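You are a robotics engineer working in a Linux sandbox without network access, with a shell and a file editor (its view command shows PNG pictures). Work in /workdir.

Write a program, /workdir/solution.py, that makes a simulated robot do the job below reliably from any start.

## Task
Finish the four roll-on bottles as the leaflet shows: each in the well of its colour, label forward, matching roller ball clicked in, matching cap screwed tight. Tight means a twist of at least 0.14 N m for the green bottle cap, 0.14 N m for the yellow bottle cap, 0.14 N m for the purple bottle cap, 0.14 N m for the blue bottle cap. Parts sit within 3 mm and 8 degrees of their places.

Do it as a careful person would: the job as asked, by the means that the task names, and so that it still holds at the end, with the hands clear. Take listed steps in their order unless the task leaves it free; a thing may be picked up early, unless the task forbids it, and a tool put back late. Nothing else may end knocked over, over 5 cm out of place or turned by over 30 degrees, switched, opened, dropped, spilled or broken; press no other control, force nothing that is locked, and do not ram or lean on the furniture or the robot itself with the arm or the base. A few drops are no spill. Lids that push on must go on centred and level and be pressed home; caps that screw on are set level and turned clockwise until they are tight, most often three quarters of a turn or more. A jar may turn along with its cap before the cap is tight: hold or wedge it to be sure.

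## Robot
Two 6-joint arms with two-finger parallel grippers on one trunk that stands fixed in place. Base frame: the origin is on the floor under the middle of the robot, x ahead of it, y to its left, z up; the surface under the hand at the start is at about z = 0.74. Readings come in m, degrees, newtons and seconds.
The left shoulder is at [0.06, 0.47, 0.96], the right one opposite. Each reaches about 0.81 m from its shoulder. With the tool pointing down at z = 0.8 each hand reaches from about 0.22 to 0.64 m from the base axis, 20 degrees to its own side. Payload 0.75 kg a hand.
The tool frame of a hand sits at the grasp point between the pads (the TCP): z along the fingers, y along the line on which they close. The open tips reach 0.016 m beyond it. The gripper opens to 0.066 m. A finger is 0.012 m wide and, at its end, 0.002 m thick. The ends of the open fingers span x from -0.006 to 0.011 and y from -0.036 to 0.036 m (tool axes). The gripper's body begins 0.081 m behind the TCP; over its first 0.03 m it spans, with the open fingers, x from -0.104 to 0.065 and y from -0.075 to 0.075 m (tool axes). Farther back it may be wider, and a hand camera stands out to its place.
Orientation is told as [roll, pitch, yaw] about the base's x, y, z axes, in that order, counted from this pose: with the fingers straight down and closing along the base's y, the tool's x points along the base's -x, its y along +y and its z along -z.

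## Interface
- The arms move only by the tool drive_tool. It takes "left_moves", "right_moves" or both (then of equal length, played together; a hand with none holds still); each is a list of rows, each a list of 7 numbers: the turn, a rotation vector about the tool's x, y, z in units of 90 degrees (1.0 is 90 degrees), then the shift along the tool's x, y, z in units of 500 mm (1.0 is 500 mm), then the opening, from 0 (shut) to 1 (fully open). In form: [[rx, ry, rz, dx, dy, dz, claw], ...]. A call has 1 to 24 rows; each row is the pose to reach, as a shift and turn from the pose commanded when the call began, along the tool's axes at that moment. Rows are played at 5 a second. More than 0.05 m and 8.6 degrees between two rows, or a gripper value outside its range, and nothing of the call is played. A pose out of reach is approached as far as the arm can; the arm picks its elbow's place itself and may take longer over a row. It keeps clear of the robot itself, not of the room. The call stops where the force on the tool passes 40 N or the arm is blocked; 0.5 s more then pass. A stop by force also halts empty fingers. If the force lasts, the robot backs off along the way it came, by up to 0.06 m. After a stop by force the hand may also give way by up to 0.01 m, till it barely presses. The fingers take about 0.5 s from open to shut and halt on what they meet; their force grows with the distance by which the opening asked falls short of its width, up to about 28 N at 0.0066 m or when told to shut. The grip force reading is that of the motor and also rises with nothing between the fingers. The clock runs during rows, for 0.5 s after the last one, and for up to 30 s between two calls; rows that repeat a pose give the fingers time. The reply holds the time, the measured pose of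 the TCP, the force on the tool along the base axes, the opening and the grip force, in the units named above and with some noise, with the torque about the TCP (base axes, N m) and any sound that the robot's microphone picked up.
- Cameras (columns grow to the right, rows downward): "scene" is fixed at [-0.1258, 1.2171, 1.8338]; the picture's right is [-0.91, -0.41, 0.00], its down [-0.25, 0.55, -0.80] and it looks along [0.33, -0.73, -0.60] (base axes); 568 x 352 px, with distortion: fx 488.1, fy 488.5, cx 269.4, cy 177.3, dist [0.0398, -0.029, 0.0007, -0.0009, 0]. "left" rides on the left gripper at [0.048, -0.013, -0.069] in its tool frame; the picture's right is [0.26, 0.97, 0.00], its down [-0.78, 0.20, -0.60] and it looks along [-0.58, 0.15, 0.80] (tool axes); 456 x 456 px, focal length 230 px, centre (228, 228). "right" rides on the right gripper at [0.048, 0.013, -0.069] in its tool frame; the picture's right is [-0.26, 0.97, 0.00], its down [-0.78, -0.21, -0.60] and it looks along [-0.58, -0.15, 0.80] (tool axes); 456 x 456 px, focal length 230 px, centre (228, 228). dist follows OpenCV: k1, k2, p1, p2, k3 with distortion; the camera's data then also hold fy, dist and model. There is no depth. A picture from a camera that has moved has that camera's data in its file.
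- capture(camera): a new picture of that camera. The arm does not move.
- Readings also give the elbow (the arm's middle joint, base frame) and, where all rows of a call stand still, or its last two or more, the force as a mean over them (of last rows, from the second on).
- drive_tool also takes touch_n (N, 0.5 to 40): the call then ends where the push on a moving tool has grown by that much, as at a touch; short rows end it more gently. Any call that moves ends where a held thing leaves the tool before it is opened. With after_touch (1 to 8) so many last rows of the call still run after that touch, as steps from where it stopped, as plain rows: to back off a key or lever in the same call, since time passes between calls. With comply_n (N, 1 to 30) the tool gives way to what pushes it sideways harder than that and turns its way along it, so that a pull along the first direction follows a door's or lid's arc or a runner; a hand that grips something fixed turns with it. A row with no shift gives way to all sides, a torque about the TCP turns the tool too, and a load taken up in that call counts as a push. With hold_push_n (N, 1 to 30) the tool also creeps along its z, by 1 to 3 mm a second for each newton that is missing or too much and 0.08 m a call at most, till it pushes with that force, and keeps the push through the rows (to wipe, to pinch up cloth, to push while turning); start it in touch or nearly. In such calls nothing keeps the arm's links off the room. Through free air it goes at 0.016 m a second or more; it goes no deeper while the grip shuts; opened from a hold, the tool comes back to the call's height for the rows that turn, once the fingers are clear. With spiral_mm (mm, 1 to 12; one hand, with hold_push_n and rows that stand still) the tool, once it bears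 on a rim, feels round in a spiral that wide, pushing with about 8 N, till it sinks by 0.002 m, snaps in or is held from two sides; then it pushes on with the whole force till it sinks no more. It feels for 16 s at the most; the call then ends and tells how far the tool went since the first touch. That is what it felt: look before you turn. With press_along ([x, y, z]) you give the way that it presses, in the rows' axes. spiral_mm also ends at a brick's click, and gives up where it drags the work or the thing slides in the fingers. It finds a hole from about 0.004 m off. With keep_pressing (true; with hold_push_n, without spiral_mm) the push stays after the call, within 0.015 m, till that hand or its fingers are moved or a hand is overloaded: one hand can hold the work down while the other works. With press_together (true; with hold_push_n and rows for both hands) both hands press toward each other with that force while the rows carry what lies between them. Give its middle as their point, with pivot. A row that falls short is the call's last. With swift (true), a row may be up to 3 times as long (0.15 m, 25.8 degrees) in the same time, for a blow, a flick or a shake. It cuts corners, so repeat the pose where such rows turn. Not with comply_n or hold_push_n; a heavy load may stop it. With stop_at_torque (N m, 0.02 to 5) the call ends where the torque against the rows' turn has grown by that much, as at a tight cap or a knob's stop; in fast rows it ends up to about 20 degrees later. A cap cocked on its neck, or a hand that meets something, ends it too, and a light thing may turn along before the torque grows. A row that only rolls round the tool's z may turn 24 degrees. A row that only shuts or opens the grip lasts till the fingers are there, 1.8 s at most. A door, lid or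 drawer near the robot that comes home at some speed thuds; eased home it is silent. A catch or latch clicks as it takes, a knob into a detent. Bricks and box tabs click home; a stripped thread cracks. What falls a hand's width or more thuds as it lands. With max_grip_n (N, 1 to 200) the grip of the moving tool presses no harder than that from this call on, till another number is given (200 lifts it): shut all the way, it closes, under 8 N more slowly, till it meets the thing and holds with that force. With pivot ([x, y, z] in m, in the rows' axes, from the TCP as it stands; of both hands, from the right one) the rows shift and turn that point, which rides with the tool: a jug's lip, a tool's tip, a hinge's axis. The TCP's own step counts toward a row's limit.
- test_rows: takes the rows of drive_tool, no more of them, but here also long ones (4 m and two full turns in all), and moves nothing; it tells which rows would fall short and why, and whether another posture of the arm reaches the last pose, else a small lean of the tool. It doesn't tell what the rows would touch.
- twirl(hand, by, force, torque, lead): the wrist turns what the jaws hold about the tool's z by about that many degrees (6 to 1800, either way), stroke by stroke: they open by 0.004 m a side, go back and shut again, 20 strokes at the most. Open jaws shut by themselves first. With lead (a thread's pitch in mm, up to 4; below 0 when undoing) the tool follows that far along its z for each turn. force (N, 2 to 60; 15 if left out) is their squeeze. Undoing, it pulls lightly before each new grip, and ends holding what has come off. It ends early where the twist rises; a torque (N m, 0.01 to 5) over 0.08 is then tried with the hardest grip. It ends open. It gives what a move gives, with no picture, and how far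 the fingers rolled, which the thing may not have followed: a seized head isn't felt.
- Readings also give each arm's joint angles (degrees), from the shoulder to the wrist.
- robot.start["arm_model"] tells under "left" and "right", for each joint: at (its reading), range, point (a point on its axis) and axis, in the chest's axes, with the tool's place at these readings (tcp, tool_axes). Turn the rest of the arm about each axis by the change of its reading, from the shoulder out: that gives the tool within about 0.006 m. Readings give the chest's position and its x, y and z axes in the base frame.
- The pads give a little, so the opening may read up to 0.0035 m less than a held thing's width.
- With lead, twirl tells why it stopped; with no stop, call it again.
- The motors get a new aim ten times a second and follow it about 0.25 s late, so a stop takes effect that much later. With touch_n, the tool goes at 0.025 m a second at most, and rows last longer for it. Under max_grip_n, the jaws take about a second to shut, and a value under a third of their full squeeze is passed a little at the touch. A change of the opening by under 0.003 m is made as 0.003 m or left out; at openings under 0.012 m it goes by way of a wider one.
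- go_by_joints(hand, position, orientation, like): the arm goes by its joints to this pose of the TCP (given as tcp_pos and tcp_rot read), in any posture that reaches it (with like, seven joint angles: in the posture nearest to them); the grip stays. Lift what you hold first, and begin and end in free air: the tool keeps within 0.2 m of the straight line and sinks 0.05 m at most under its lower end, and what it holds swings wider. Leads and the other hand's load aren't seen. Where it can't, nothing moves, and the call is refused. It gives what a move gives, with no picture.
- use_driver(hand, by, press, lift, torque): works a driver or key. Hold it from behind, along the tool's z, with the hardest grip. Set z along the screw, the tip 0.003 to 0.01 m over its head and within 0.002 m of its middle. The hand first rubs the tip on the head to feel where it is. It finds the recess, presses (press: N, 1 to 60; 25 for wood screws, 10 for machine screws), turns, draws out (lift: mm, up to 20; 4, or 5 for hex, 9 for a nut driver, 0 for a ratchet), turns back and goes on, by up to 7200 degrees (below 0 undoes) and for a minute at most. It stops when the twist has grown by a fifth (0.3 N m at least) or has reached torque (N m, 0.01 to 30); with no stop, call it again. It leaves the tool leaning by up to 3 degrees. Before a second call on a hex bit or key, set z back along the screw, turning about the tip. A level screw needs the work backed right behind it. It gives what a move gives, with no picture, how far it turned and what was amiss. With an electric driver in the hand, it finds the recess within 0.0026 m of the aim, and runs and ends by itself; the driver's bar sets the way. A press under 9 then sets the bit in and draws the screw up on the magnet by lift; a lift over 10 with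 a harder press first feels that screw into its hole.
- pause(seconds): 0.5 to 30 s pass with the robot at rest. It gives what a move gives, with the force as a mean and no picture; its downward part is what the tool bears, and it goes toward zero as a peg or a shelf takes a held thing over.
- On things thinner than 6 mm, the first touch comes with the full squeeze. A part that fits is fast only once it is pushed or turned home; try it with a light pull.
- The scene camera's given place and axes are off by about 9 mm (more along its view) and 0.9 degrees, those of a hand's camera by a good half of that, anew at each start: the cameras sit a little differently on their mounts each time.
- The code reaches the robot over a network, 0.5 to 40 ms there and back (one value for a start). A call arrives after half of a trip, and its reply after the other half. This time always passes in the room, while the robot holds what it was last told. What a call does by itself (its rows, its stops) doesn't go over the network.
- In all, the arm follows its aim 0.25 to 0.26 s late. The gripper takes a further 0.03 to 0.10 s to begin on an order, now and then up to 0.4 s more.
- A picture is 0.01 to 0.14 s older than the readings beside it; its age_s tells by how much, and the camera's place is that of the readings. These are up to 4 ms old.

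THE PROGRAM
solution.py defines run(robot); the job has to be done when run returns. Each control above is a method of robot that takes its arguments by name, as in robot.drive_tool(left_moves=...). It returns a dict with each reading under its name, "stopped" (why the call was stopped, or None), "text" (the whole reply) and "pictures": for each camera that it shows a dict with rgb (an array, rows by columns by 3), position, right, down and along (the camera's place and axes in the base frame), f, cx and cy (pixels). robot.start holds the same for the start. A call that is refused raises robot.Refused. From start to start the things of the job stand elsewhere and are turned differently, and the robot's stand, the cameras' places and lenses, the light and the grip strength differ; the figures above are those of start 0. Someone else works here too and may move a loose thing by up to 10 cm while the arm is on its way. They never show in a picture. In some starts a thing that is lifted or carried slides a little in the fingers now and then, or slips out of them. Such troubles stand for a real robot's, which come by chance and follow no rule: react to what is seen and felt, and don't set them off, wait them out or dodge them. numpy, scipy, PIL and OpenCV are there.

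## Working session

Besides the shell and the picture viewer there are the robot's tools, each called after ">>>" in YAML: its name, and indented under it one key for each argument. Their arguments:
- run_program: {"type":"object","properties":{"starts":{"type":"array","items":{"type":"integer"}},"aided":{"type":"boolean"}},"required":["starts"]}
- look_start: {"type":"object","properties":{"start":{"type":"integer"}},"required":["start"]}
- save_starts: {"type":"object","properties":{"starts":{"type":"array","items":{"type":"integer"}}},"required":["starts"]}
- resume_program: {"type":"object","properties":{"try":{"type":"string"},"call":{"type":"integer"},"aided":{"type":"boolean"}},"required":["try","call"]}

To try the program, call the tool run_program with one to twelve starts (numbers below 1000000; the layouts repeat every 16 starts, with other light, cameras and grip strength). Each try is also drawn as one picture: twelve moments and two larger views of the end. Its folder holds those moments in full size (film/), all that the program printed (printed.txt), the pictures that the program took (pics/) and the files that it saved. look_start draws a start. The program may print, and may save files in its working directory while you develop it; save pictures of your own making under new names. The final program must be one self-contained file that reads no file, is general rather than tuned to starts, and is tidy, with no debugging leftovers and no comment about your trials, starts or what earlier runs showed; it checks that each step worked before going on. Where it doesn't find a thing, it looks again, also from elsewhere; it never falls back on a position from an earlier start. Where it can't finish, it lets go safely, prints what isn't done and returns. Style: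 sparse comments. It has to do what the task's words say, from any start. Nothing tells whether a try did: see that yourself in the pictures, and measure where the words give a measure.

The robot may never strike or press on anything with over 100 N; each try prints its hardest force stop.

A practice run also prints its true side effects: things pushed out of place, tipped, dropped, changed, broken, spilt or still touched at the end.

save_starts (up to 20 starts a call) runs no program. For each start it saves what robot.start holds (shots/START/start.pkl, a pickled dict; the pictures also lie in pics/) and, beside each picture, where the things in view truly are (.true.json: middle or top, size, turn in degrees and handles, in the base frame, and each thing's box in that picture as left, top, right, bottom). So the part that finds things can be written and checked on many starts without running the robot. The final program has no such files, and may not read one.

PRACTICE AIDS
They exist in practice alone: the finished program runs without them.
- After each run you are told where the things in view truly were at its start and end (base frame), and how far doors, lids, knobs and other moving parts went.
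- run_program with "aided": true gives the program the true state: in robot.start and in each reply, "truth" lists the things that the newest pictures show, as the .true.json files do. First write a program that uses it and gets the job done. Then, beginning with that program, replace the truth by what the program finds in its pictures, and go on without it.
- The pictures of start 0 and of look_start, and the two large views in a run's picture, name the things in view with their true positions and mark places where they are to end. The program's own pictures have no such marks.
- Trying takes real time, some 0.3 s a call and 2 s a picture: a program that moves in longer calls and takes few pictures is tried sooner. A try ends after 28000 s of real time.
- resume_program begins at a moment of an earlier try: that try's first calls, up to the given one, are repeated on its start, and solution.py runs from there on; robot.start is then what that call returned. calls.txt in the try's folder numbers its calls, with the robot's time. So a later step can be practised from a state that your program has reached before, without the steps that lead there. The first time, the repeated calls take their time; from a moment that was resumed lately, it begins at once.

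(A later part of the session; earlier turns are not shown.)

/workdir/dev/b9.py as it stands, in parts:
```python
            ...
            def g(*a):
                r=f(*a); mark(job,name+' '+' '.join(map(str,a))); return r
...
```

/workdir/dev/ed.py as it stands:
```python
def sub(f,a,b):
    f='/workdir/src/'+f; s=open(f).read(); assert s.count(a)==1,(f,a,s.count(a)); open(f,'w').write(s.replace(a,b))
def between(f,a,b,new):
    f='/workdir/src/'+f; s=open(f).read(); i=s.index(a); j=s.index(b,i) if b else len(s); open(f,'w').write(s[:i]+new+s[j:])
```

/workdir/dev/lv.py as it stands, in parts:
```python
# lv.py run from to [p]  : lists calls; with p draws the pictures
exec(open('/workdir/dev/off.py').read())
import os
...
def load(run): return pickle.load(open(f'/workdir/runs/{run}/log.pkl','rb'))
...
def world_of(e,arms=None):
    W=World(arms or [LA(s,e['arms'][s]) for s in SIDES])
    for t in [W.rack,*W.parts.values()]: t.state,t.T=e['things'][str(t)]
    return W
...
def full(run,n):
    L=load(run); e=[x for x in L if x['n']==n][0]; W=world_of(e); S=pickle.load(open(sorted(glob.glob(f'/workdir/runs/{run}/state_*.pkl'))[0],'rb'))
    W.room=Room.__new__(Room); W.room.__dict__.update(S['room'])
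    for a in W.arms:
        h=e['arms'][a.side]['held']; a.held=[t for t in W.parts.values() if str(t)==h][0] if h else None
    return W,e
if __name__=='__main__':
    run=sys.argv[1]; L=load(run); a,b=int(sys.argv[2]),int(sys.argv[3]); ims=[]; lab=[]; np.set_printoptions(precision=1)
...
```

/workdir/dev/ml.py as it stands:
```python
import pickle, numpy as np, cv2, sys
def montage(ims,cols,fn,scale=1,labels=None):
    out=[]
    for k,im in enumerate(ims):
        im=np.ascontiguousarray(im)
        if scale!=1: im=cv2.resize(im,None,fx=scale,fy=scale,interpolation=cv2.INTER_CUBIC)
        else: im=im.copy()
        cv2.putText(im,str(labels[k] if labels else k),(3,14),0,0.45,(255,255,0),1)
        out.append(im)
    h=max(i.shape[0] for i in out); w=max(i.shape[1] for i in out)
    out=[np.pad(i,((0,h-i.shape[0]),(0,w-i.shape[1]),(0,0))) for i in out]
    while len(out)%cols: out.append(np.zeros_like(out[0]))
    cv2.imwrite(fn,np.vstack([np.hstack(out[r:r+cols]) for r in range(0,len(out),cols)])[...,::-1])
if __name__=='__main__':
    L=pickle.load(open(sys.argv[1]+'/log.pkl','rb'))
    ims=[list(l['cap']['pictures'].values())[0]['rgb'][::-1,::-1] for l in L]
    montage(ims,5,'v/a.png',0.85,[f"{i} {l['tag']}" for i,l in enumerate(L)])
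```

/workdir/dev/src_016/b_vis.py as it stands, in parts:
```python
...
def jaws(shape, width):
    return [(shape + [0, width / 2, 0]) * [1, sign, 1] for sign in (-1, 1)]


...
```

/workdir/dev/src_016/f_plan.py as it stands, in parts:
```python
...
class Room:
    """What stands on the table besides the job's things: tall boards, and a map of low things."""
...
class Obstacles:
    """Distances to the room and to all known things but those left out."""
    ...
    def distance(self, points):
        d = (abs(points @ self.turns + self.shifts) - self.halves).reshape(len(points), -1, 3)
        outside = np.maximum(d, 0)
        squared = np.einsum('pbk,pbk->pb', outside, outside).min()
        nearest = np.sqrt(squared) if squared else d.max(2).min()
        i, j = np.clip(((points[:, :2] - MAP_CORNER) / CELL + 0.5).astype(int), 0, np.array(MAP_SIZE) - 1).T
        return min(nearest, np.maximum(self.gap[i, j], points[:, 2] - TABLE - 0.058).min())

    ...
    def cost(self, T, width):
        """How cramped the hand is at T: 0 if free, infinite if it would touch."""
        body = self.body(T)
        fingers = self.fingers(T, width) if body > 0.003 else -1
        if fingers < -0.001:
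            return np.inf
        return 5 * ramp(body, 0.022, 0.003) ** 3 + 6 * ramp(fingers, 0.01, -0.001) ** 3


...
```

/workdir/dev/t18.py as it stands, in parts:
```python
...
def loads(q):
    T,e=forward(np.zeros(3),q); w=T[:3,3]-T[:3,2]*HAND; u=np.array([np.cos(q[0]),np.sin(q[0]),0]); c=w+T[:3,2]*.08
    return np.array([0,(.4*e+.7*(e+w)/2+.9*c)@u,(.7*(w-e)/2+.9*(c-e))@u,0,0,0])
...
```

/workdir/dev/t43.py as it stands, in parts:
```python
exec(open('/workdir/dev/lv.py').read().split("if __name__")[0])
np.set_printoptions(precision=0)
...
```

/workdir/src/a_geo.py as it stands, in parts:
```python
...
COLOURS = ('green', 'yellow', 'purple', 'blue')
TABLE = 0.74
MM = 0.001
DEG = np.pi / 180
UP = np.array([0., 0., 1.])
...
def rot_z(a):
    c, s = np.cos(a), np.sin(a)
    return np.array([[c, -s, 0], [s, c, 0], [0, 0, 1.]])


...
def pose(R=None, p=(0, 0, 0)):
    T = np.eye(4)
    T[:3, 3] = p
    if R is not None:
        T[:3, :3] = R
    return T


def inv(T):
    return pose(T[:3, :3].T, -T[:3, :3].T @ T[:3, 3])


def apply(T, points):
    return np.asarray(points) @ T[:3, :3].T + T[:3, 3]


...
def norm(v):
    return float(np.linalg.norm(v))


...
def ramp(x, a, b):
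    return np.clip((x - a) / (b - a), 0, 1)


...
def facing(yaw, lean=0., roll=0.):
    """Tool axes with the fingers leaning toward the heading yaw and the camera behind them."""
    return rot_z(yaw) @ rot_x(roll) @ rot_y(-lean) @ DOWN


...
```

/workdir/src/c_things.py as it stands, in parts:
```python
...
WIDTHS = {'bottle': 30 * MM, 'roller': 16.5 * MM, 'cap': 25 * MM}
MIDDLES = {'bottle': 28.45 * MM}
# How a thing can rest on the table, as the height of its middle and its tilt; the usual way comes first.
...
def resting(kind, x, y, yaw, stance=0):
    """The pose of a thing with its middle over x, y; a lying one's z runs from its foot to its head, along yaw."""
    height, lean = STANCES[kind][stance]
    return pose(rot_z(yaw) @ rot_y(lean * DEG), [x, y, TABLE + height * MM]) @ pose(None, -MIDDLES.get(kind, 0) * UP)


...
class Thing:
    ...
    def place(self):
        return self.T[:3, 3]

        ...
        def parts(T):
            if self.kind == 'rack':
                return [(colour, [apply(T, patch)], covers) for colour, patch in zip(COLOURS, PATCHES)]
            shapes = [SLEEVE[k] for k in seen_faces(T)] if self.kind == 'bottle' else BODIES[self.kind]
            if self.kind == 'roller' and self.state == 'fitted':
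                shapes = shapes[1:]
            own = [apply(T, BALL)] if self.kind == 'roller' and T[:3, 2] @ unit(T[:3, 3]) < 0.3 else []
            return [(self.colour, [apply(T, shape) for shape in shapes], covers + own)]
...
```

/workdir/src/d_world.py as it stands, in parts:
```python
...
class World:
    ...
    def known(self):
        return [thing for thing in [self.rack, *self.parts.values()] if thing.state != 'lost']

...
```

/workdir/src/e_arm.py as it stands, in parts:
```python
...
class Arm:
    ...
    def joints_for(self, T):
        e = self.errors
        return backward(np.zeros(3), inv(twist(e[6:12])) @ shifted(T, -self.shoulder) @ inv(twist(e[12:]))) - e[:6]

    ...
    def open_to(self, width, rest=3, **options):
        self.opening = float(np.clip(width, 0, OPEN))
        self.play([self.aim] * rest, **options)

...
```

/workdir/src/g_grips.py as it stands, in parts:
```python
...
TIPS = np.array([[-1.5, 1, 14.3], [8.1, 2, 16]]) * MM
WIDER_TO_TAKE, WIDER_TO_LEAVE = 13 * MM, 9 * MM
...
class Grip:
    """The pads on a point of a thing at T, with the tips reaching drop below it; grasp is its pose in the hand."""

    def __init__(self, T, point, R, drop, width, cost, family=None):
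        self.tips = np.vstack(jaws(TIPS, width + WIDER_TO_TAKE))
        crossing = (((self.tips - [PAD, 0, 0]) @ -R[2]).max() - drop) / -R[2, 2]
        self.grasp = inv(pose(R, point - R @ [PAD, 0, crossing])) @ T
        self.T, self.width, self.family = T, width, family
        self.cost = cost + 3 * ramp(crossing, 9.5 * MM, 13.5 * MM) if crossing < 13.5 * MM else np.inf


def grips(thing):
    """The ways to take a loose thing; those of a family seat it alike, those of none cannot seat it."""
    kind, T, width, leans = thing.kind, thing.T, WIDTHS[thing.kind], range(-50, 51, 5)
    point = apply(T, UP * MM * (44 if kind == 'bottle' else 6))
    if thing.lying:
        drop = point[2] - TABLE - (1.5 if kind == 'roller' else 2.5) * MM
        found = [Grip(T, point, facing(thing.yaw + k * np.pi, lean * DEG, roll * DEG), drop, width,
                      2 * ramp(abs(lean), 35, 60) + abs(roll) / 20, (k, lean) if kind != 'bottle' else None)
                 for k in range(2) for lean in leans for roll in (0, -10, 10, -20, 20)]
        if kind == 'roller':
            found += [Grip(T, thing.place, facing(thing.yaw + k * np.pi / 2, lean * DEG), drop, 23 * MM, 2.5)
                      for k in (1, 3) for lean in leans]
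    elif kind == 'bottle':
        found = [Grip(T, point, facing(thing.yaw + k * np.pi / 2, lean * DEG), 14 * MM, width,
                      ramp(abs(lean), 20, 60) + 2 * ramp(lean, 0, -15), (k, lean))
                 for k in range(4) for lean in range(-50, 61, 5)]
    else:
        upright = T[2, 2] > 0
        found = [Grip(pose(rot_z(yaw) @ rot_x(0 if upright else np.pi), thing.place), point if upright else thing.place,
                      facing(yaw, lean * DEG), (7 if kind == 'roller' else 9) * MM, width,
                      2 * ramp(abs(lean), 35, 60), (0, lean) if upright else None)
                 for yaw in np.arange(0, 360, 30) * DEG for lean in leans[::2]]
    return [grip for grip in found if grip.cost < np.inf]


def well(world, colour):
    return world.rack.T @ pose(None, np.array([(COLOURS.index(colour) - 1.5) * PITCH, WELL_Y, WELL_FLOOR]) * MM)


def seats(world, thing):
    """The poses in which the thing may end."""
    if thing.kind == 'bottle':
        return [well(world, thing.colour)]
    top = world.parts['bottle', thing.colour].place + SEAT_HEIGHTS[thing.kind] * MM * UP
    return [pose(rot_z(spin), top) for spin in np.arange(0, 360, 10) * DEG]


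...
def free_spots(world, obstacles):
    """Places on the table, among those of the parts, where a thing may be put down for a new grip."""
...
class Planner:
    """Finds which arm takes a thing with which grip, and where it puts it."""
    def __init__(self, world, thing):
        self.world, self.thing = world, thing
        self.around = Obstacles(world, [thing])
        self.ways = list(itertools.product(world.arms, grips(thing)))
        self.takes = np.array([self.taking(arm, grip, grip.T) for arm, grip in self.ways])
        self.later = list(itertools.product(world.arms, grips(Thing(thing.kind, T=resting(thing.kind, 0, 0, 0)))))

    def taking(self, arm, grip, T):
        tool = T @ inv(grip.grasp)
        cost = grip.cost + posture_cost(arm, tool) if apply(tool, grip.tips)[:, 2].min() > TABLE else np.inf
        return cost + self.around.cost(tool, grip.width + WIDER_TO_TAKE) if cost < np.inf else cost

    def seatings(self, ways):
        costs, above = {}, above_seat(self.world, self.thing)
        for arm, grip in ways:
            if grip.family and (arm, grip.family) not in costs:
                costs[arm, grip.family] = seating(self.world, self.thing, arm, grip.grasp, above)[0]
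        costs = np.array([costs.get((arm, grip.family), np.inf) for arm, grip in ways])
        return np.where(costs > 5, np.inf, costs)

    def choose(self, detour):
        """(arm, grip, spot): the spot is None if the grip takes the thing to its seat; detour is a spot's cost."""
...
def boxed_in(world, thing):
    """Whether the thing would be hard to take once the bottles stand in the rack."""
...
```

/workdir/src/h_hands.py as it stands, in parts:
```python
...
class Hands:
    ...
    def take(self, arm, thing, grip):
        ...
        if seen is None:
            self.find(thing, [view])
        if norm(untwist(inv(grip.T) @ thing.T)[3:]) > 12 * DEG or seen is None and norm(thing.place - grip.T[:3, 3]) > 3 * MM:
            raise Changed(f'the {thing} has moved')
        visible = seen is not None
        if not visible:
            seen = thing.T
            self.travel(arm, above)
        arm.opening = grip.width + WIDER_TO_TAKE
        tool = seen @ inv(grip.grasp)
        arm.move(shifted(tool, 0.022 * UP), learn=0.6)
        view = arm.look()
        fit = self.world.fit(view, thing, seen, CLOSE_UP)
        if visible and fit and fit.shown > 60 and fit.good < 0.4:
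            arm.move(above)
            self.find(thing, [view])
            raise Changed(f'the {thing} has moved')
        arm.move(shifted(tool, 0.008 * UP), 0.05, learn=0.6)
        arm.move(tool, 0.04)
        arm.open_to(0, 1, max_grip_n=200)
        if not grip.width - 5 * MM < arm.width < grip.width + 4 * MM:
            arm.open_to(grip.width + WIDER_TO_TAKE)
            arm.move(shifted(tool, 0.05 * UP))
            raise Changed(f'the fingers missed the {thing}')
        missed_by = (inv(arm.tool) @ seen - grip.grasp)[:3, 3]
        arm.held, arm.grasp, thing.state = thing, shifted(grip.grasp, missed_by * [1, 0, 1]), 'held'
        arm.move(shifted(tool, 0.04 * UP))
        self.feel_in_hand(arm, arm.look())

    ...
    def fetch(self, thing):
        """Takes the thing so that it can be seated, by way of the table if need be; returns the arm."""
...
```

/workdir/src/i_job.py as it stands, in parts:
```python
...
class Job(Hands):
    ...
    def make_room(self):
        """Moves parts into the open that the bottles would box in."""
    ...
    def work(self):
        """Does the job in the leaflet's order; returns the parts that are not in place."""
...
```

```bash
cd /workdir; ls shots | tr '\n' ' '; cat dev/off.py; python3 - <<'E'
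import json,glob
for s in (11,27,43):
    for f in glob.glob(f'/workdir/shots/{s}/pics/*scene*.true.json'):
        d=json.load(open(f)); d=d if isinstance(d,list) else d.get('things',d)
        print(s,[(t['name'][:12],t.get('centre'),t.get('yaw')) for t in d if 'rack' in t['name'] or 'green roller' in t['name']])
E
```

```text
0 1 10 11 12 13 14 15 2 3 4 5 6 7 8 9 import pickle,sys,glob,time,json
sys.path.insert(0,'/workdir/dev')
from ml import montage
for f in sorted(glob.glob('/workdir/src/[a-y]_*.py')): exec(compile(open(f).read(),f,'exec'))
np.set_printoptions(precision=2,suppress=True,linewidth=220)
def draw(view,shapes,col=(255,0,0),im=None,k=3):
    if im is None: im=cv2.resize(view.rgb.astype('u1'),None,fx=k,fy=k,interpolation=cv2.INTER_CUBIC)
    for X in shapes:
        if X[:,2].min()>.002: cv2.polylines(im,[np.round(((Hull(view,X).uv+.5)*k-.5)*16).astype(np.int32)],True,col,1,cv2.LINE_AA,4)
    return im
NAME={'bottle':'%s roll-on bottle','cap':'%s bottle cap','roller':'%s roller ball insert'}
def tname(t): return 'bottle rack' if t.kind=='rack' else NAME[t.kind]%t.colour
STARTS=[0,1,2,3,5,6,7,9,10,12,14,15]
def told(p): return pose(Rotation.from_matrix(np.column_stack([p['right'],p['down'],p['along']])).as_matrix(),p['position'])
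class FakeArm:
    def __init__(s,side,start):
        s.side=side; s.shoulder=np.array([.06,.47*SIDES[side],.96]); s.mount=MOUNTS[side]; s.errors=np.zeros(18)
        rd=pose(Rotation.from_euler('xyz',start[side+'_tcp_rot'],degrees=True).as_matrix()@DOWN,start[side+'_tcp_pos']); s.told=inv(rd)@told(start['pictures'][side])
    def tool_at(s,q,extra=0):
        e=s.errors+extra
        return shifted(twist(e[6:12])@forward(np.zeros(3),q+e[:6])[0]@twist(e[12:]),s.shoulder)
    def view(a,p): return View(p,a,backward(a.shoulder,told(p)@inv(a.told)))
def survey(st):
    L=pickle.load(open(f'runs/007_start{st}/log.pkl','rb')); start=L.pop()['start']; TR={t['name']:t for l in L for t in l['cap']['truth']}
    arms=[FakeArm(s,start) for s in SIDES]; V=[]
    for a in arms:
        v=[a.view(l['cap']['pictures'][a.side]) for l in L if l['side']==a.side]; a.mount,g=find_mount(v,a.side); V+=v
    return World(arms),V,TR
def loaded(st):
    W,V,TR=survey(st); a,t=pickle.load(open(f'dev/w{st}.pkl','rb'))
    for arm,(e,m) in zip(W.arms,a): arm.errors,arm.mount=e,m
    for th,x in zip([W.rack,*W.parts.values()],t): th.T,th.state,th.clues=x
    return W,V,TR
11 [('bottle rack', [0.504, 0.06, 0.756], -90.0), ('green roller', [0.576, 0.04, 0.748], 27.0)]
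```

>>> save_starts:
  starts: [107,123,139,155,171,187,203,219]

```text
shots/107: start.pkl, pics/000_scene.true.json, pics/000_right.true.json, pics/000_left.true.json
shots/123: start.pkl, pics/000_scene.true.json, pics/000_right.true.json, pics/000_left.true.json
shots/139: start.pkl, pics/000_scene.true.json, pics/000_right.true.json, pics/000_left.true.json
shots/155: start.pkl, pics/000_scene.true.json, pics/000_right.true.json, pics/000_left.true.json
shots/171: start.pkl, pics/000_scene.true.json, pics/000_right.true.json, pics/000_left.true.json
shots/187: start.pkl, pics/000_scene.true.json, pics/000_right.true.json, pics/000_left.true.json
shots/203: start.pkl, pics/000_scene.true.json, pics/000_right.true.json, pics/000_left.true.json
shots/219: start.pkl, pics/000_scene.true.json, pics/000_right.true.json, pics/000_left.true.json
```

```bash
cd /workdir; python3 - <<'E'
import json,glob,pickle
for s in (11,107,123,139,155,171,187,203,219):
    for f in glob.glob(f'/workdir/shots/{s}/pics/*scene*.true.json'):
        d=json.load(open(f)); d=d if isinstance(d,list) else d.get('things',d)
        S=pickle.load(open(f'/workdir/shots/{s}/start.pkl','rb'))
        print(s,S['chest position'],[(t['name'][:12],t.get('centre')[:2],t.get('yaw')) for t in d if 'rack' in t['name'] or 'roller' in t['name']])
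print(d[0]); print([t['name'] for t in d])
E
```

```text
11 [-0.0001, -0.0, 0.96] [('bottle rack', [0.504, 0.06], -90.0), ('green roller', [0.576, 0.04], 27.0), ('yellow rolle', [0.331, 0.096], 149.0), ('purple rolle', [0.577, -0.063], -60.0), ('blue roller ', [0.505, 0.3], -69.0)]
107 [0.0001, 0.0, 0.96] [('bottle rack', [0.504, 0.06], -90.0), ('green roller', [0.576, 0.04], 27.0), ('yellow rolle', [0.331, 0.096], 149.0), ('purple rolle', [0.577, -0.063], -60.0), ('blue roller ', [0.505, 0.3], -69.0), ('roller holde', [0.625, 0.06], -90.0)]
123 [-0.0, 0.0001, 0.9601] [('bottle rack', [0.504, 0.06], -90.0), ('green roller', [0.576, 0.04], 27.0), ('yellow rolle', [0.331, 0.096], 149.0), ('purple rolle', [0.577, -0.063], -60.0), ('blue roller ', [0.505, 0.3], -69.0)]
139 [0.0001, -0.0, 0.9601] [('bottle rack', [0.504, 0.06], -90.0), ('green roller', [0.576, 0.04], 27.0), ('yellow rolle', [0.331, 0.096], 149.0), ('purple rolle', [0.577, -0.063], -60.0), ('blue roller ', [0.505, 0.3], -69.0)]
155 [-0.0001, -0.0, 0.96] [('bottle rack', [0.504, 0.06], -90.0), ('green roller', [0.576, 0.04], 27.0), ('yellow rolle', [0.331, 0.096], 149.0), ('purple rolle', [0.577, -0.063], -60.0), ('blue roller ', [0.505, 0.3], -69.0), ('roller holde', [0.625, 0.06], -90.0)]
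171 [0.0, 0.0001, 0.96] [('bottle rack', [0.504, 0.06], -90.0), ('green roller', [0.576, 0.04], 27.0), ('yellow rolle', [0.331, 0.096], 149.0), ('purple rolle', [0.577, -0.063], -60.0), ('blue roller ', [0.505, 0.3], -69.0)]
187 [0.0, -0.0, 0.96] [('bottle rack', [0.504, 0.06], -90.0), ('green roller', [0.576, 0.04], 27.0), ('yellow rolle', [0.331, 0.096], 149.0), ('purple rolle', [0.577, -0.063], -60.0), ('blue roller ', [0.505, 0.3], -69.0)]
203 [0.0001, 0.0, 0.9598] [('bottle rack', [0.504, 0.06], -90.0), ('green roller', [0.576, 0.04], 27.0), ('yellow rolle', [0.331, 0.096], 149.0), ('purple rolle', [0.577, -0.063], -60.0), ('blue roller ', [0.505, 0.3], -69.0)]
219 [-0.0001, 0.0001, 0.9598] [('bottle rack', [0.504, 0.06], -90.0), ('green roller', [0.576, 0.04], 27.0), ('yellow rolle', [0.331, 0.096], 149.0), ('purple rolle', [0.577, -0.063], -60.0), ('blue roller ', [0.505, 0.3], -69.0), ('roller holde', [0.625, 0.06], -90.0)]
{'name': 'bottle rack', 'centre': [0.504, 0.06, 0.756], 'size': [0.236, 0.076, 0.032], 'yaw': -90.0, 'tilt': 0, 'foot_top_z': [0.74, 0.772], 'box': [197, 168, 263, 263]}
['bottle rack', 'green roll-on bottle', 'yellow roll-on bottle', 'purple roll-on bottle', 'blue roll-on bottle', 'green roller ball insert', 'green bottle cap', 'yellow roller ball insert', 'yellow bottle cap', 'purple roller ball insert', 'purple bottle cap', 'blue roller ball insert', 'blue bottle cap', 'warmer chimney', 'brass collar', 'roller holder']
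```

```bash
cd /workdir; cat > dev/t44.py <<'E'
exec(open('/workdir/dev/off.py').read())
def truth(s):
    o={}
    for f in glob.glob(f'/workdir/shots/{s}/pics/*.true.json'):
        for t in json.load(open(f)): o[t['name']]=t
    return o
if __name__=='__main__':
  import matplotlib; matplotlib.use('Agg'); import matplotlib.pyplot as plt
  fig,ax=plt.subplots(4,4,figsize=(18,11))
  for s in range(16):
    T=truth(s); a=ax.flat[s]; a.set_aspect('equal'); a.set_xlim(.5,-.5); a.set_ylim(.15,.75); a.set_title(str(s),fontsize=8); a.tick_params(labelsize=6)
    for n,t in T.items():
        c,sz=np.array(t['centre']),np.array(t['size']); P=(np.array([[-1,-1,0],[1,-1,0],[1,1,0],[-1,1,0],[-1,-1,0]])*sz/2)@rot_z(t['yaw']*DEG).T+c
        col='r' if 'roller ball' in n else 'g' if 'bottle cap' in n else 'b' if 'roll-on' in n else 'k'
        if col in 'rg': a.plot(c[1],c[0],col+'o',ms=5)
        else: a.plot(P[:,1],P[:,0],col,lw=1)
    for sg in (1,-1): a.add_patch(plt.Circle((.47*sg,.06),.6,fill=False,color='c',lw=.5))
  plt.tight_layout(); plt.savefig('v/a.png',dpi=90)
E
python3 dev/t44.py
```

```text
Traceback (most recent call last):
  File "/workdir/dev/t44.py", line 8, in <module>
    import matplotlib; matplotlib.use('Agg'); import matplotlib.pyplot as plt
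    ^^^^^^^^^^^^^^^^^
ModuleNotFoundError: No module named 'matplotlib'
```

View /workdir/v/a.png

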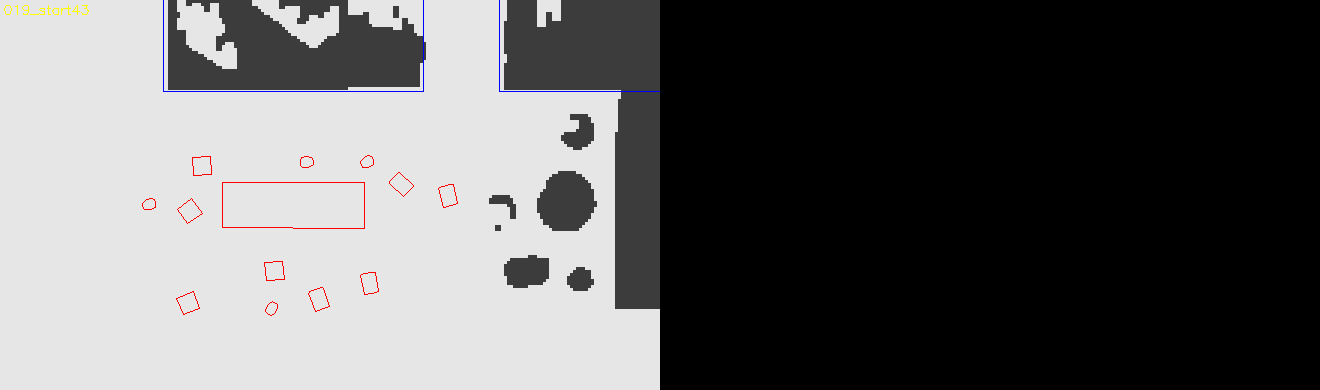

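```bash
cd /workdir; cat > dev/t44.py <<'E'
exec(open('/workdir/dev/off.py').read())
def truth(s):
    o={}
    for f in glob.glob(f'/workdir/shots/{s}/pics/*.true.json'):
        for t in json.load(open(f)): o[t['name']]=t
    return o
px=lambda P: np.round(np.stack([(.45-P[...,1])*500,(.72-P[...,0])*500],-1)).astype(np.int32)
if __name__=='__main__':
  ims=[]
  for s in range(16):
    T=truth(s); im=np.full((270,450,3),255,'u1')
    for n,t in T.items():
        c,sz=np.array(t['centre']),np.array(t['size']); P=(np.array([[-1,-1,0],[1,-1,0],[1,1,0],[-1,1,0]])*sz/2)@rot_z(t['yaw']*DEG).T+c
        col=(255,0,0) if 'roller ball' in n else (0,160,0) if 'bottle cap' in n else (0,0,255) if 'roll-on' in n else (0,0,0)
        cv2.polylines(im,[px(P)],True,col,1)
    for sg in (1,-1): cv2.circle(im,tuple(map(int,px(np.array([.06,.47*sg])))),300,(0,200,200),1); cv2.circle(im,tuple(map(int,px(np.array([.06,.47*sg])))),350,(200,200,0),1)
    cv2.rectangle(im,(0,0),(449,269),(0,0,0)); cv2.putText(im,str(s),(5,20),0,.6,(0,0,0)); ims.append(im)
  cv2.imwrite('v/a.png',np.vstack([np.hstack(ims[i:i+4]) for i in range(0,16,4)])[...,::-1])
E
python3 dev/t44.py
```

```text
Traceback (most recent call last):
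  File "/workdir/dev/t44.py", line 11, in <module>
    T=truth(s); im=np.full((270,450,3),255,'u1')
  File "/workdir/dev/t44.py", line 5, in truth
    for t in json.load(open(f)): o[t['name']]=t
                                   ~^^^^^^^^
TypeError: string indices must be integers, not 'str'
```

View /workdir/v/a.png

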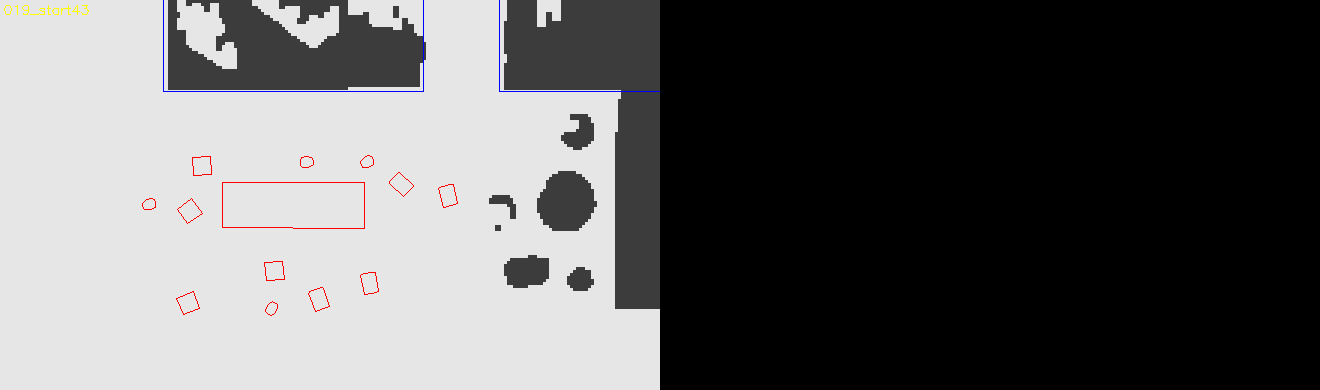

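```bash
cd /workdir; sed -i "s/for t in json.load(open(f)): o/for t in json.load(open(f))['things']: o/" dev/t44.py; python3 dev/t44.py && echo ok
```

```text
ok
```

View /workdir/v/a.png

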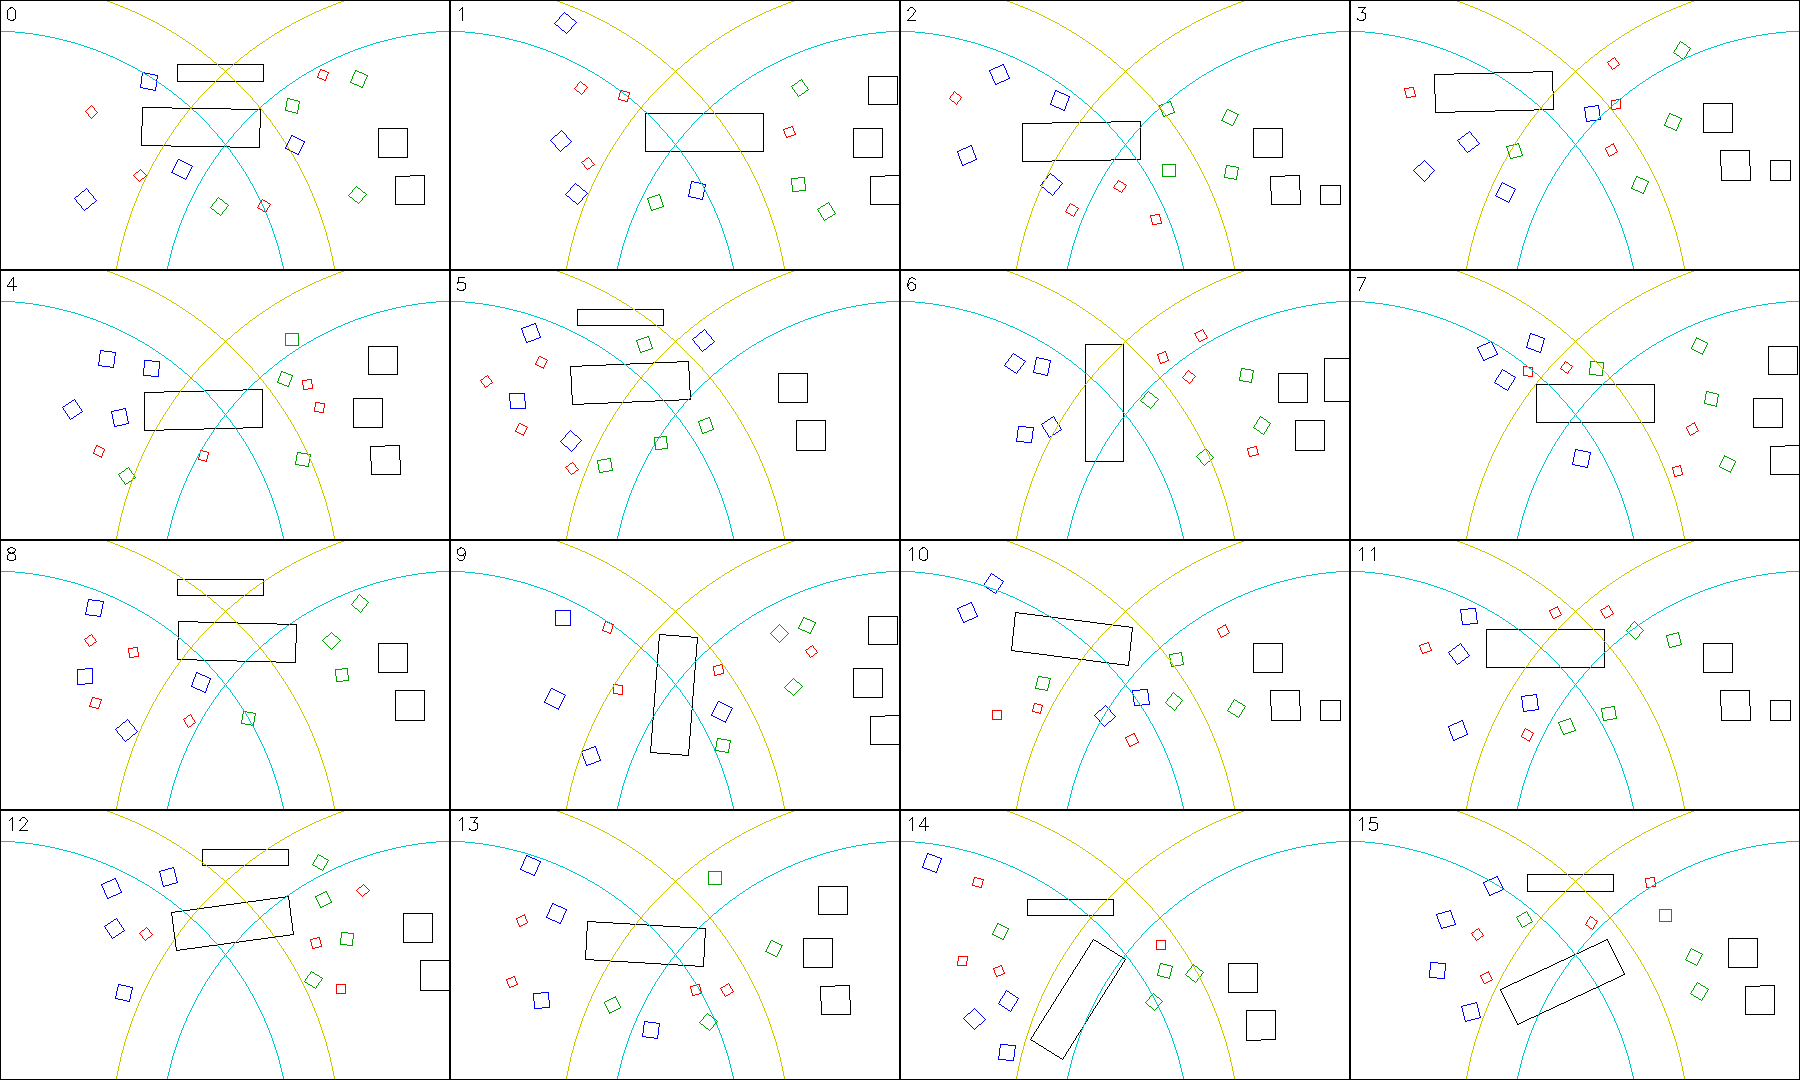

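```bash
cd /workdir; nproc; ls runs | tail -20 | tr '\n' ' '; cat > dev/t45.py <<'E'
exec(open('/workdir/dev/t44.py').read().split("if __name__")[0])
pp,pr,ps=[],[],[]
for s in range(16):
    T=truth(s); P=[(n,np.array(t['centre'][:2])) for n,t in T.items() if n.split()[0] in COLOURS]; r=T['bottle rack']
    for i,(n,p) in enumerate(P):
        pp.append(min(norm(p-q) for m,q in P if m!=n))
        l=abs(rot_z(-r['yaw']*DEG)[:2,:2]@(p-r['centre'][:2]))-[.118,.038]; pr.append(norm(np.maximum(l,0)))
        ps.append(min(norm(p-[.06,.47]),norm(p-[.06,-.47])))
print(np.sort(pp)[:24]/MM,np.sort(pr)[:20]/MM,np.sort(ps)[-20:]/MM,sep='\n')
E
python3 dev/t45.py
```

```text
2
014_start3 015_start3 016_start32 016_start33 016_start34 016_start35 016_start36 016_start37 016_start38 016_start39 017_start33 018_start36 019_start40 019_start41 019_start42 019_start43 019_start44 019_start45 019_start46 019_start47 [46.32 46.32 49.04 49.04 50.33 50.33 51.2  51.2  51.88 52.61 52.61 52.77 52.77 54.33 54.33 55.03 55.03 55.04 55.04 55.08 55.08 57.01 57.01 57.28]
[31.06 32.   34.   34.   35.36 37.92 37.98 43.6  44.24 44.43 44.74 46.65 46.8  46.94 47.3  48.26 48.59 49.24 49.99 50.68]
[607.17 609.85 615.18 616.16 617.31 618.6  621.33 622.52 626.28 631.25 635.98 646.01 649.2  654.6  654.68 657.98 663.62 663.87 664.68 671.68]
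```

```bash
cd /workdir; cp -r src dev/src_019; cat > dev/t46.py <<'E'
# synthetic layouts: t46.py seed0 n [hard]
exec(open('/workdir/dev/lv.py').read().split("if __name__")[0])
RUNS=['016_start%d'%s for s in range(32,40)]+['019_start%d'%s for s in range(40,48)]
_W={}
def make(seed,hard):
    rng=np.random.default_rng(seed); run=RUNS[seed%16]
    if run not in _W: _W[run]=pickle.dumps(full(run,49)[0].__dict__['room'].__dict__),load(run)[48]
    room,e=_W[run]; W=world_of(e); W.room=Room.__new__(Room); W.room.__dict__.update(pickle.loads(room))
    for t in W.parts.values(): t.state='lost'
    O=Obstacles(W,[W.rack]); done=[]
    for t in rng.permutation(list(W.parts.values())):
        while True:
            p=rng.uniform([.24,-.28],[.68,.39]); l=abs(apply(inv(W.rack.T),[*p,TABLE])[:2])-[.118,.038]; d=norm(np.maximum(l,0))
            far=min(norm(p-[.06,.47]),norm(p-[.06,-.47])); big=.008*(t.kind=='bottle')
            if far<.678 and d>.031+big and all(norm(p-q.place[:2])>.046+big/2+.004*(q.kind=='bottle') for q in done) and O.distance(np.array([[*p,TABLE+.01]]))>.045 and (not hard or d<.08 or rng.random()<.15): break
        t.T=resting(t.kind,*p,rng.uniform(0,7)); t.state='loose'; done.append(t)
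    W.room.places=np.array([t.place[:2] for t in W.known()]); return W
class Sim(Job):
    def __init__(s,W): s.world=W; s.arms=W.arms; s.busy=None; s.robot=type('R',(),dict(Refused=KeyError)); s.moves=0; s.worst=0
    def find_all(s): pass
    def examine(s,t): pass
    def take(s,arm,t,grip):
        P=Planner.__new__(Planner); P.around=Obstacles(s.world,[t]); s.worst=max(s.worst,P.taking(arm,grip,grip.T)); arm.held=t; t.state='held'; arm.grasp=grip.grasp
    def put_down(s,arm,spot): t=arm.held; t.T,t.state,arm.held=spot,'loose',None; s.moves+=1
    def fit_(s,t):
        arm=s.fetch(t); t.T,t.state,arm.held=seats(s.world,t)[0],'fitted',None
    set_bottle=set_roller=set_cap=fit_
    def recover(s): pass
    def finish(s): pass
    def attempt(s,step,*things,tries=1):
        try: step(*things); return True
        except Trouble as e:
            if things: t=things[0]; s.notes.append('%s %s'%(t,(t.place[:2]/MM).round()))
            return False
if __name__=='__main__':
    a,n=int(sys.argv[1]),int(sys.argv[2]); bad=0; mv=[]; t0=time.time(); ws=[]
    for seed in (range(a,a+n) if n else map(int,sys.argv[4:])):
        J=Sim(make(seed,int(sys.argv[3]))); J.notes=[]; u=J.work(); mv.append(J.moves); ws.append(J.worst)
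        if u: bad+=1; print(seed,J.notes,flush=True)
    print('bad',bad,'of',len(mv),'moves %.1f'%np.mean(mv),'worst',np.percentile(ws,[50,80,95,100]).round(1),'%.0fs each'%((time.time()-t0)/len(mv)))
E
export OMP_NUM_THREADS=1 OPENBLAS_NUM_THREADS=1; (timeout 560 python3 dev/t46.py 0 24 1 > /tmp/a1 2>&1 &  timeout 560 python3 dev/t46.py 24 24 1 > /tmp/a2 2>&1; wait); cat /tmp/a1 /tmp/a2
```

```text
3 ['yellow roller [624.  98.]']
7 ['blue roller [529.   7.]']
12 ['blue cap [577. -58.]']
21 ['blue cap [583. -50.]']
bad 4 of 24 moves 4.2 worst [ 2.9  4.1  7.  11.8] 11s each
24 ['green roller [587. -62.]']
bad 1 of 24 moves 4.9 worst [ 2.6  4.   7.6 12.6] 12s each
```

```bash
cd /workdir; cat dev/ed.py; cat > /tmp/e.py <<'E'
exec(open('/workdir/dev/ed.py').read())
f='g_grips'
sub(f,'''    def __init__(self, T, point, R, drop, width, cost, family=None):
        self.tips = np.vstack(jaws(TIPS, width + WIDER_TO_TAKE))
''','''    def __init__(self, T, point, R, drop, width, cost, family=None, wider=WIDER_TO_TAKE):
        self.opening = width + wider
        self.tips = np.vstack(jaws(TIPS, self.opening))
''')
sub(f,'''def well(world''','''def cramped_grips(thing):
    """Narrow, shallow and skew grips that get a lying roller or cap out of a tight place."""
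    drop, length = thing.place[2] - TABLE - 3 * MM, {'roller': 23 * MM, 'cap': 33 * MM}[thing.kind]
    found = [Grip(thing.T, thing.place, facing(thing.yaw + k * np.pi / 2 + skew * DEG, lean * DEG, roll * DEG), drop,
                  length if k % 2 else WIDTHS[thing.kind], 3 + abs(skew) / 15 + abs(roll) / 20, wider=10 * MM)
             for k, skew, lean, roll in itertools.product(range(4), (0, -9, 9, -18, 18), range(-45, 46, 5),
                                                          (0, -8, 8, -16, 16))]
    return [grip for grip in found if grip.cost < np.inf]


def well(world''')
sub(f,'''        self.ways = list(itertools.product(world.arms, grips(thing)))
        self.takes = np.array([self.taking(arm, grip, grip.T) for arm, grip in self.ways])
''','''        self.ways, self.takes = [], np.zeros(0)
        self.consider(grips(thing))
        if self.takes.min() > 6 and thing.lying and thing.kind != 'bottle':
            self.consider(cramped_grips(thing))
''')
sub(f,'''    def taking(self, arm, grip, T):''','''    def consider(self, options):
        ways = list(itertools.product(self.world.arms, options))
        self.ways += ways
        self.takes = np.append(self.takes, [self.taking(arm, grip, grip.T) for arm, grip in ways])

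    def taking(self, arm, grip, T):''')
sub(f,'self.around.cost(tool, grip.width + WIDER_TO_TAKE)','self.around.cost(tool, grip.opening)')
f='h_hands'
sub(f,'arm.opening = grip.width + WIDER_TO_TAKE','arm.opening = grip.opening')
sub(f,'arm.open_to(grip.width + WIDER_TO_TAKE)','arm.open_to(grip.opening)')
E
python3 /tmp/e.py; export OMP_NUM_THREADS=1 OPENBLAS_NUM_THREADS=1; timeout 560 python3 dev/t46.py 0 0 1 3 7 12 21 24
cat > dev/t47.py <<'E'
exec(open('/workdir/dev/lv.py').read().split("if __name__")[0])
W,e=full(sys.argv[1],int(sys.argv[2])); t=W.parts[sys.argv[3],sys.argv[4]]; t0=time.time(); P=Planner(W,t); print(time.time()-t0,np.sort(P.takes)[:10]); a,g,s=P.choose(2.5); print(a.side,g.cost,g.width,a.joints_for(g.T@inv(g.grasp))/DEG,s is not None and s[:2,3],time.time()-t0,boxed_in(W,t))
E
python3 dev/t47.py 019_start43 49 roller green
```

```text
def sub(f,a,b):
    f='/workdir/src/'+f; s=open(f).read(); assert s.count(a)==1,(f,a,s.count(a)); open(f,'w').write(s.replace(a,b))
def between(f,a,b,new):
    f='/workdir/src/'+f; s=open(f).read(); i=s.index(a); j=s.index(b,i) if b else len(s); open(f,'w').write(s[:i]+new+s[j:])
3 ['yellow roller [624.  98.]']
7 ['blue roller [529.   7.]']
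12 ['blue cap [577. -58.]']
21 ['blue cap [583. -50.]']
24 ['green roller [587. -62.]']
bad 5 of 5 moves 4.0 worst [1.9 3.2 3.2 3.3] 9s each
0.07625269889831543 [inf inf inf inf inf inf inf inf inf inf]Traceback (most recent call last):
  File "/tmp/e.py", line 3, in <module>
    sub(f,'''    def __init__(self, T, point, R, drop, width, cost, family=None):
    ~~~^^^^^^^^^^^^^^^^^^^^^^^^^^^^^^^^^^^^^^^^^^^^^^^^^^^^^^^^^^^^^^^^^^^^^^^^^^
            self.tips = np.vstack(jaws(TIPS, width + WIDER_TO_TAKE))
            ^^^^^^^^^^^^^^^^^^^^^^^^^^^^^^^^^^^^^^^^^^^^^^^^^^^^^^^^
    ...<2 lines>...
            self.tips = np.vstack(jaws(TIPS, self.opening))
            ^^^^^^^^^^^^^^^^^^^^^^^^^^^^^^^^^^^^^^^^^^^^^^^
    ''')
    ^^^^
  File "<string>", line 2, in sub
FileNotFoundError: [Errno 2] No such file or directory: '/workdir/src/g_grips'
Traceback (most recent call last):
  File "/workdir/dev/t47.py", line 2, in <module>
    W,e=full(sys.argv[1],int(sys.argv[2])); t=W.parts[sys.argv[3],sys.argv[4]]; t0=time.time(); P=Planner(W,t); print(time.time()-t0,np.sort(P.takes)[:10]); a,g,s=P.choose(2.5); print(a.side,g.cost,g.width,a.joints_for(g.T@inv(g.grasp))/DEG,s is not None and s[:2,3],time.time()-t0,boxed_in(W,t))
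                                                                                                                                                                   ~~~~~~~~^^^^^
  File "/workdir/src/g_grips.py", line 119, in choose
    raise Trouble(f'no way to reach the {self.thing}')
Trouble: no way to reach the green roller
```

```bash
cd /workdir; sed -i "s#f='/workdir/src/'+f;#f='/workdir/src/'+f.replace('.py','')+'.py';#" dev/ed.py; python3 /tmp/e.py; export OMP_NUM_THREADS=1 OPENBLAS_NUM_THREADS=1; timeout 560 python3 dev/t46.py 0 0 1 3 7 12 21 24; python3 dev/t47.py 019_start43 49 roller green
```

```text
3 ['blue bottle [ 663. -189.]']
24 ['green roller [587. -62.]']
bad 2 of 5 moves 4.6 worst [ 6.5 11.9 12.4 12.5] 9s each
0.3718903064727783 [11.06 13.51 15.66 17.55   inf   inf   inf   inf   inf   inf]
left 7.129347480388308 0.023 [-42.49  65.14  43.04  10.99  47.3  142.54] [0.36 0.16] 0.9743428230285645 True
```

```bash
cd /workdir; export OMP_NUM_THREADS=1 OPENBLAS_NUM_THREADS=1; (timeout 570 python3 dev/t46.py 48 44 1 > /tmp/a1 2>&1 &  timeout 570 python3 dev/t46.py 100 44 0 > /tmp/a2 2>&1; wait); cat /tmp/a1 /tmp/a2
```

```text
59 ['blue bottle [623.  95.]']
bad 1 of 44 moves 4.4 worst [3.3 4.2 6.2 7.5] 12s each
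bad 0 of 44 moves 4.4 worst [2.6 3.9 5.8 6.8] 12s each
```

```bash
cd /workdir; cat > /tmp/e.py <<'E'
exec(open('/workdir/dev/ed.py').read())
f='g_grips'
between(f,'def cramped_grips','def well(world','''def cramped_grips(thing, skew):
    """Narrow, shallow grips for tight places; the closing fingers turn the thing by skew degrees."""
    T = pose(rot_z(skew * DEG) @ thing.T[:3, :3], thing.place)
    wider, cost, width = (9 + 0.25 * abs(skew)) * MM, 3 + abs(skew) / 15, WIDTHS[thing.kind]
    if thing.kind == 'bottle':
        point, drop, rolls, length = apply(T, 47 * MM * UP), 11 * MM, [0], width
    else:
        point, drop, rolls, length = thing.place, 5.5 * MM, (0, -8, 8, -16, 16), LENGTHS[thing.kind]
    found = [Grip(T, point, facing(thing.yaw + skew * DEG + k * np.pi / 2, lean * DEG, roll * DEG), drop,
                  length if k % 2 else width, cost + abs(roll) / 20, wider=wider)
             for k, lean, roll in itertools.product(range(4), range(-50, 51, 5), rolls)]
    return [grip for grip in found if grip.cost < np.inf]


''')
sub(f,'''        if self.takes.min() > 6 and thing.lying and thing.kind != 'bottle':
            self.consider(cramped_grips(thing))
''','''        if self.takes.min() > 6 and thing.lying != (thing.kind == 'bottle'):
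            self.consider([grip for skew in (0, -9, 9, -18, 18) for grip in cramped_grips(thing, skew)])
''')
sub(f,"drop, 23 * MM, 2.5)","drop, LENGTHS[kind], 2.5)")
sub('c_things',"MIDDLES = ","LENGTHS = {'roller': 23 * MM, 'cap': 33 * MM}\nMIDDLES = ")
E
python3 /tmp/e.py; export OMP_NUM_THREADS=1 OPENBLAS_NUM_THREADS=1; timeout 560 python3 dev/t46.py 0 0 1 3 7 12 21 24 59; python3 dev/t47.py 019_start43 49 roller green
```

```text
3 ['blue bottle [ 663. -189.]']
24 ['green roller [587. -62.]']
bad 2 of 6 moves 4.3 worst [ 5.6 11.9 12.3 12.5] 12s each
0.428037166595459 [11.66 13.74   inf   inf   inf   inf   inf   inf   inf   inf]
left 7.416443009310759 0.023 [-42.49  65.04  43.16  10.99  47.27 142.53] [0.36 0.16] 1.1261672973632812 True
```

```bash
cd /workdir; cat > /tmp/e.py <<'E'
exec(open('/workdir/dev/ed.py').read())
sub('f_plan','''        if fingers < -0.001:
            return np.inf
        return 5 * ramp(body, 0.022, 0.003) ** 3 + 6 * ramp(fingers, 0.01, -0.001) ** 3
''','''        if fingers < -0.004:
            return np.inf
        return 5 * ramp(body, 0.022, 0.003) ** 3 + 6 * ramp(fingers, 0.01, -0.001) ** 3 + 12 * ramp(fingers, 0, -0.004)
''')
E
python3 /tmp/e.py; export OMP_NUM_THREADS=1 OPENBLAS_NUM_THREADS=1; timeout 560 python3 dev/t46.py 0 0 1 3 7 12 21 24 59; python3 dev/t47.py 019_start43 49 roller green
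cat > dev/t48.py <<'E'
exec(open('/workdir/dev/t46.py').read().split("if __name__=='__main__':\n    a,n")[0])
for seed,k,c in ((3,'bottle','blue'),(24,'roller','green'),(12,'cap','blue'),(21,'cap','blue'),(3,'roller','yellow'),(7,'roller','blue')):
    W=make(seed,1); t=W.parts[k,c]; a=Planner(W,t).takes.min(); near=sorted((norm(o.place[:2]-t.place[:2]),str(o)) for o in W.parts.values() if o is not t)[:2]
    for o in W.parts.values():
        if o is not t: o.state='lost'
    b=Planner(W,t).takes.min(); W.rack.state='lost'; W.parts['bottle','green' if c!='green' else 'blue'].state='lost'
    print(seed,t,'%.1f alone %.1f norack %.1f'%(a,b,Planner(W,t).takes.min()),near,[round(T[0,3]-h[0],3) for T,h in W.room.boxes[1:]])
E
python3 dev/t48.py
```

```text
3 ['blue bottle [ 663. -189.]']
bad 1 of 6 moves 4.5 worst [ 9.1 12.5 19.4 21.7] 9s each
0.4179813861846924 [11.66 13.74 21.57 23.59 25.35   inf   inf   inf   inf   inf]
left 7.416443009310759 0.023 [-42.49  65.04  43.16  10.99  47.27 142.53] [0.36 0.16] 1.117218255996704 True
3 blue bottle 0.5 alone 0.5 norack 0.5 [(0.19540939615500996, 'green bottle'), (0.2784088054661901, 'blue roller')] [np.float64(0.707), np.float64(0.732)]
24 green roller 21.7 alone 21.7 norack 3.5 [(0.15549333505979296, 'yellow cap'), (0.1565009925866968, 'blue roller')] [np.float64(0.702), np.float64(0.722)]
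12 blue cap 6.3 alone 6.3 norack 0.9 [(0.09373040604848087, 'blue roller'), (0.1466294776990934, 'green cap')] [np.float64(0.702), np.float64(0.717)]
21 blue cap 10.2 alone 4.6 norack 4.6 [(0.06733380976752659, 'blue bottle'), (0.08487522929798709, 'yellow roller')] [np.float64(0.717), np.float64(0.722)]
3 yellow roller 11.9 alone 11.9 norack 3.6 [(0.14711376670653373, 'green bottle'), (0.1806512462616534, 'blue roller')] [np.float64(0.707), np.float64(0.732)]
7 blue roller 10.8 alone 10.1 norack 0.6 [(0.08584754177922477, 'blue bottle'), (0.14245040427665867, 'yellow bottle')] [np.float64(0.662), np.float64(0.677), np.float64(0.747), np.float64(0.807), np.float64(0.812)]
```

```bash
cd /workdir; cat > dev/t48.py <<'E'
exec(open('/workdir/dev/t46.py').read().split("if __name__=='__main__':\n    a,n")[0])
J=Sim(make(3,1)); J.notes=[]; J.make_room(); W=J.world
for c in COLOURS[:3]: J.fit_(W.parts['bottle',c])
t=W.parts['bottle','blue']; P=Planner(W,t); print(P.takes.min(),P.seatings(P.later).min(),np.array(free_spots(W,P.around)))
for (a,g),c in zip(P.ways,P.takes):
    if c<9: print(a.side,g.family,round(c,1),end='; ')
print()
for (a,g),c in zip(P.later,P.seatings(P.later)):
    if c<9: print(a.side,g.family,round(c,1),end='; ')
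E
python3 dev/t48.py
```

```text
0.5236819578004122 0.16050175821494098 [[0.38 0.24]
 [0.44 0.16]]
right (0, 25) 2.9; right (0, 30) 1.1; right (0, 35) 0.5; right (0, 40) 0.5; right (0, 45) 0.7; right (0, 50) 1.0; right (0, 55) 1.1; right (0, 60) 1.2; right (2, -50) 3.1; right (2, -45) 2.8; right (2, -40) 2.5; right (2, -35) 2.5; right (2, -30) 2.8; right (2, -25) 4.1; 
left (0, 15) 1.9; left (0, 20) 1.2; left (0, 25) 1.6; left (0, 30) 2.8; left (1, 15) 1.4; left (1, 20) 0.5; left (1, 25) 0.3; left (1, 30) 0.2; left (1, 35) 0.2; left (1, 40) 0.2; left (1, 45) 0.4; left (1, 50) 0.7; left (1, 55) 1.2; left (1, 60) 2.1; left (2, -30) 1.9; left (2, -25) 0.9; left (2, -20) 1.1; left (2, -15) 2.1; left (3, -50) 2.4; left (3, -45) 1.0; left (3, -40) 0.9; left (3, -35) 0.8; left (3, -30) 0.7; left (3, -25) 0.6; left (3, -20) 0.6; left (3, -15) 1.2; left (3, -10) 3.1; 
```

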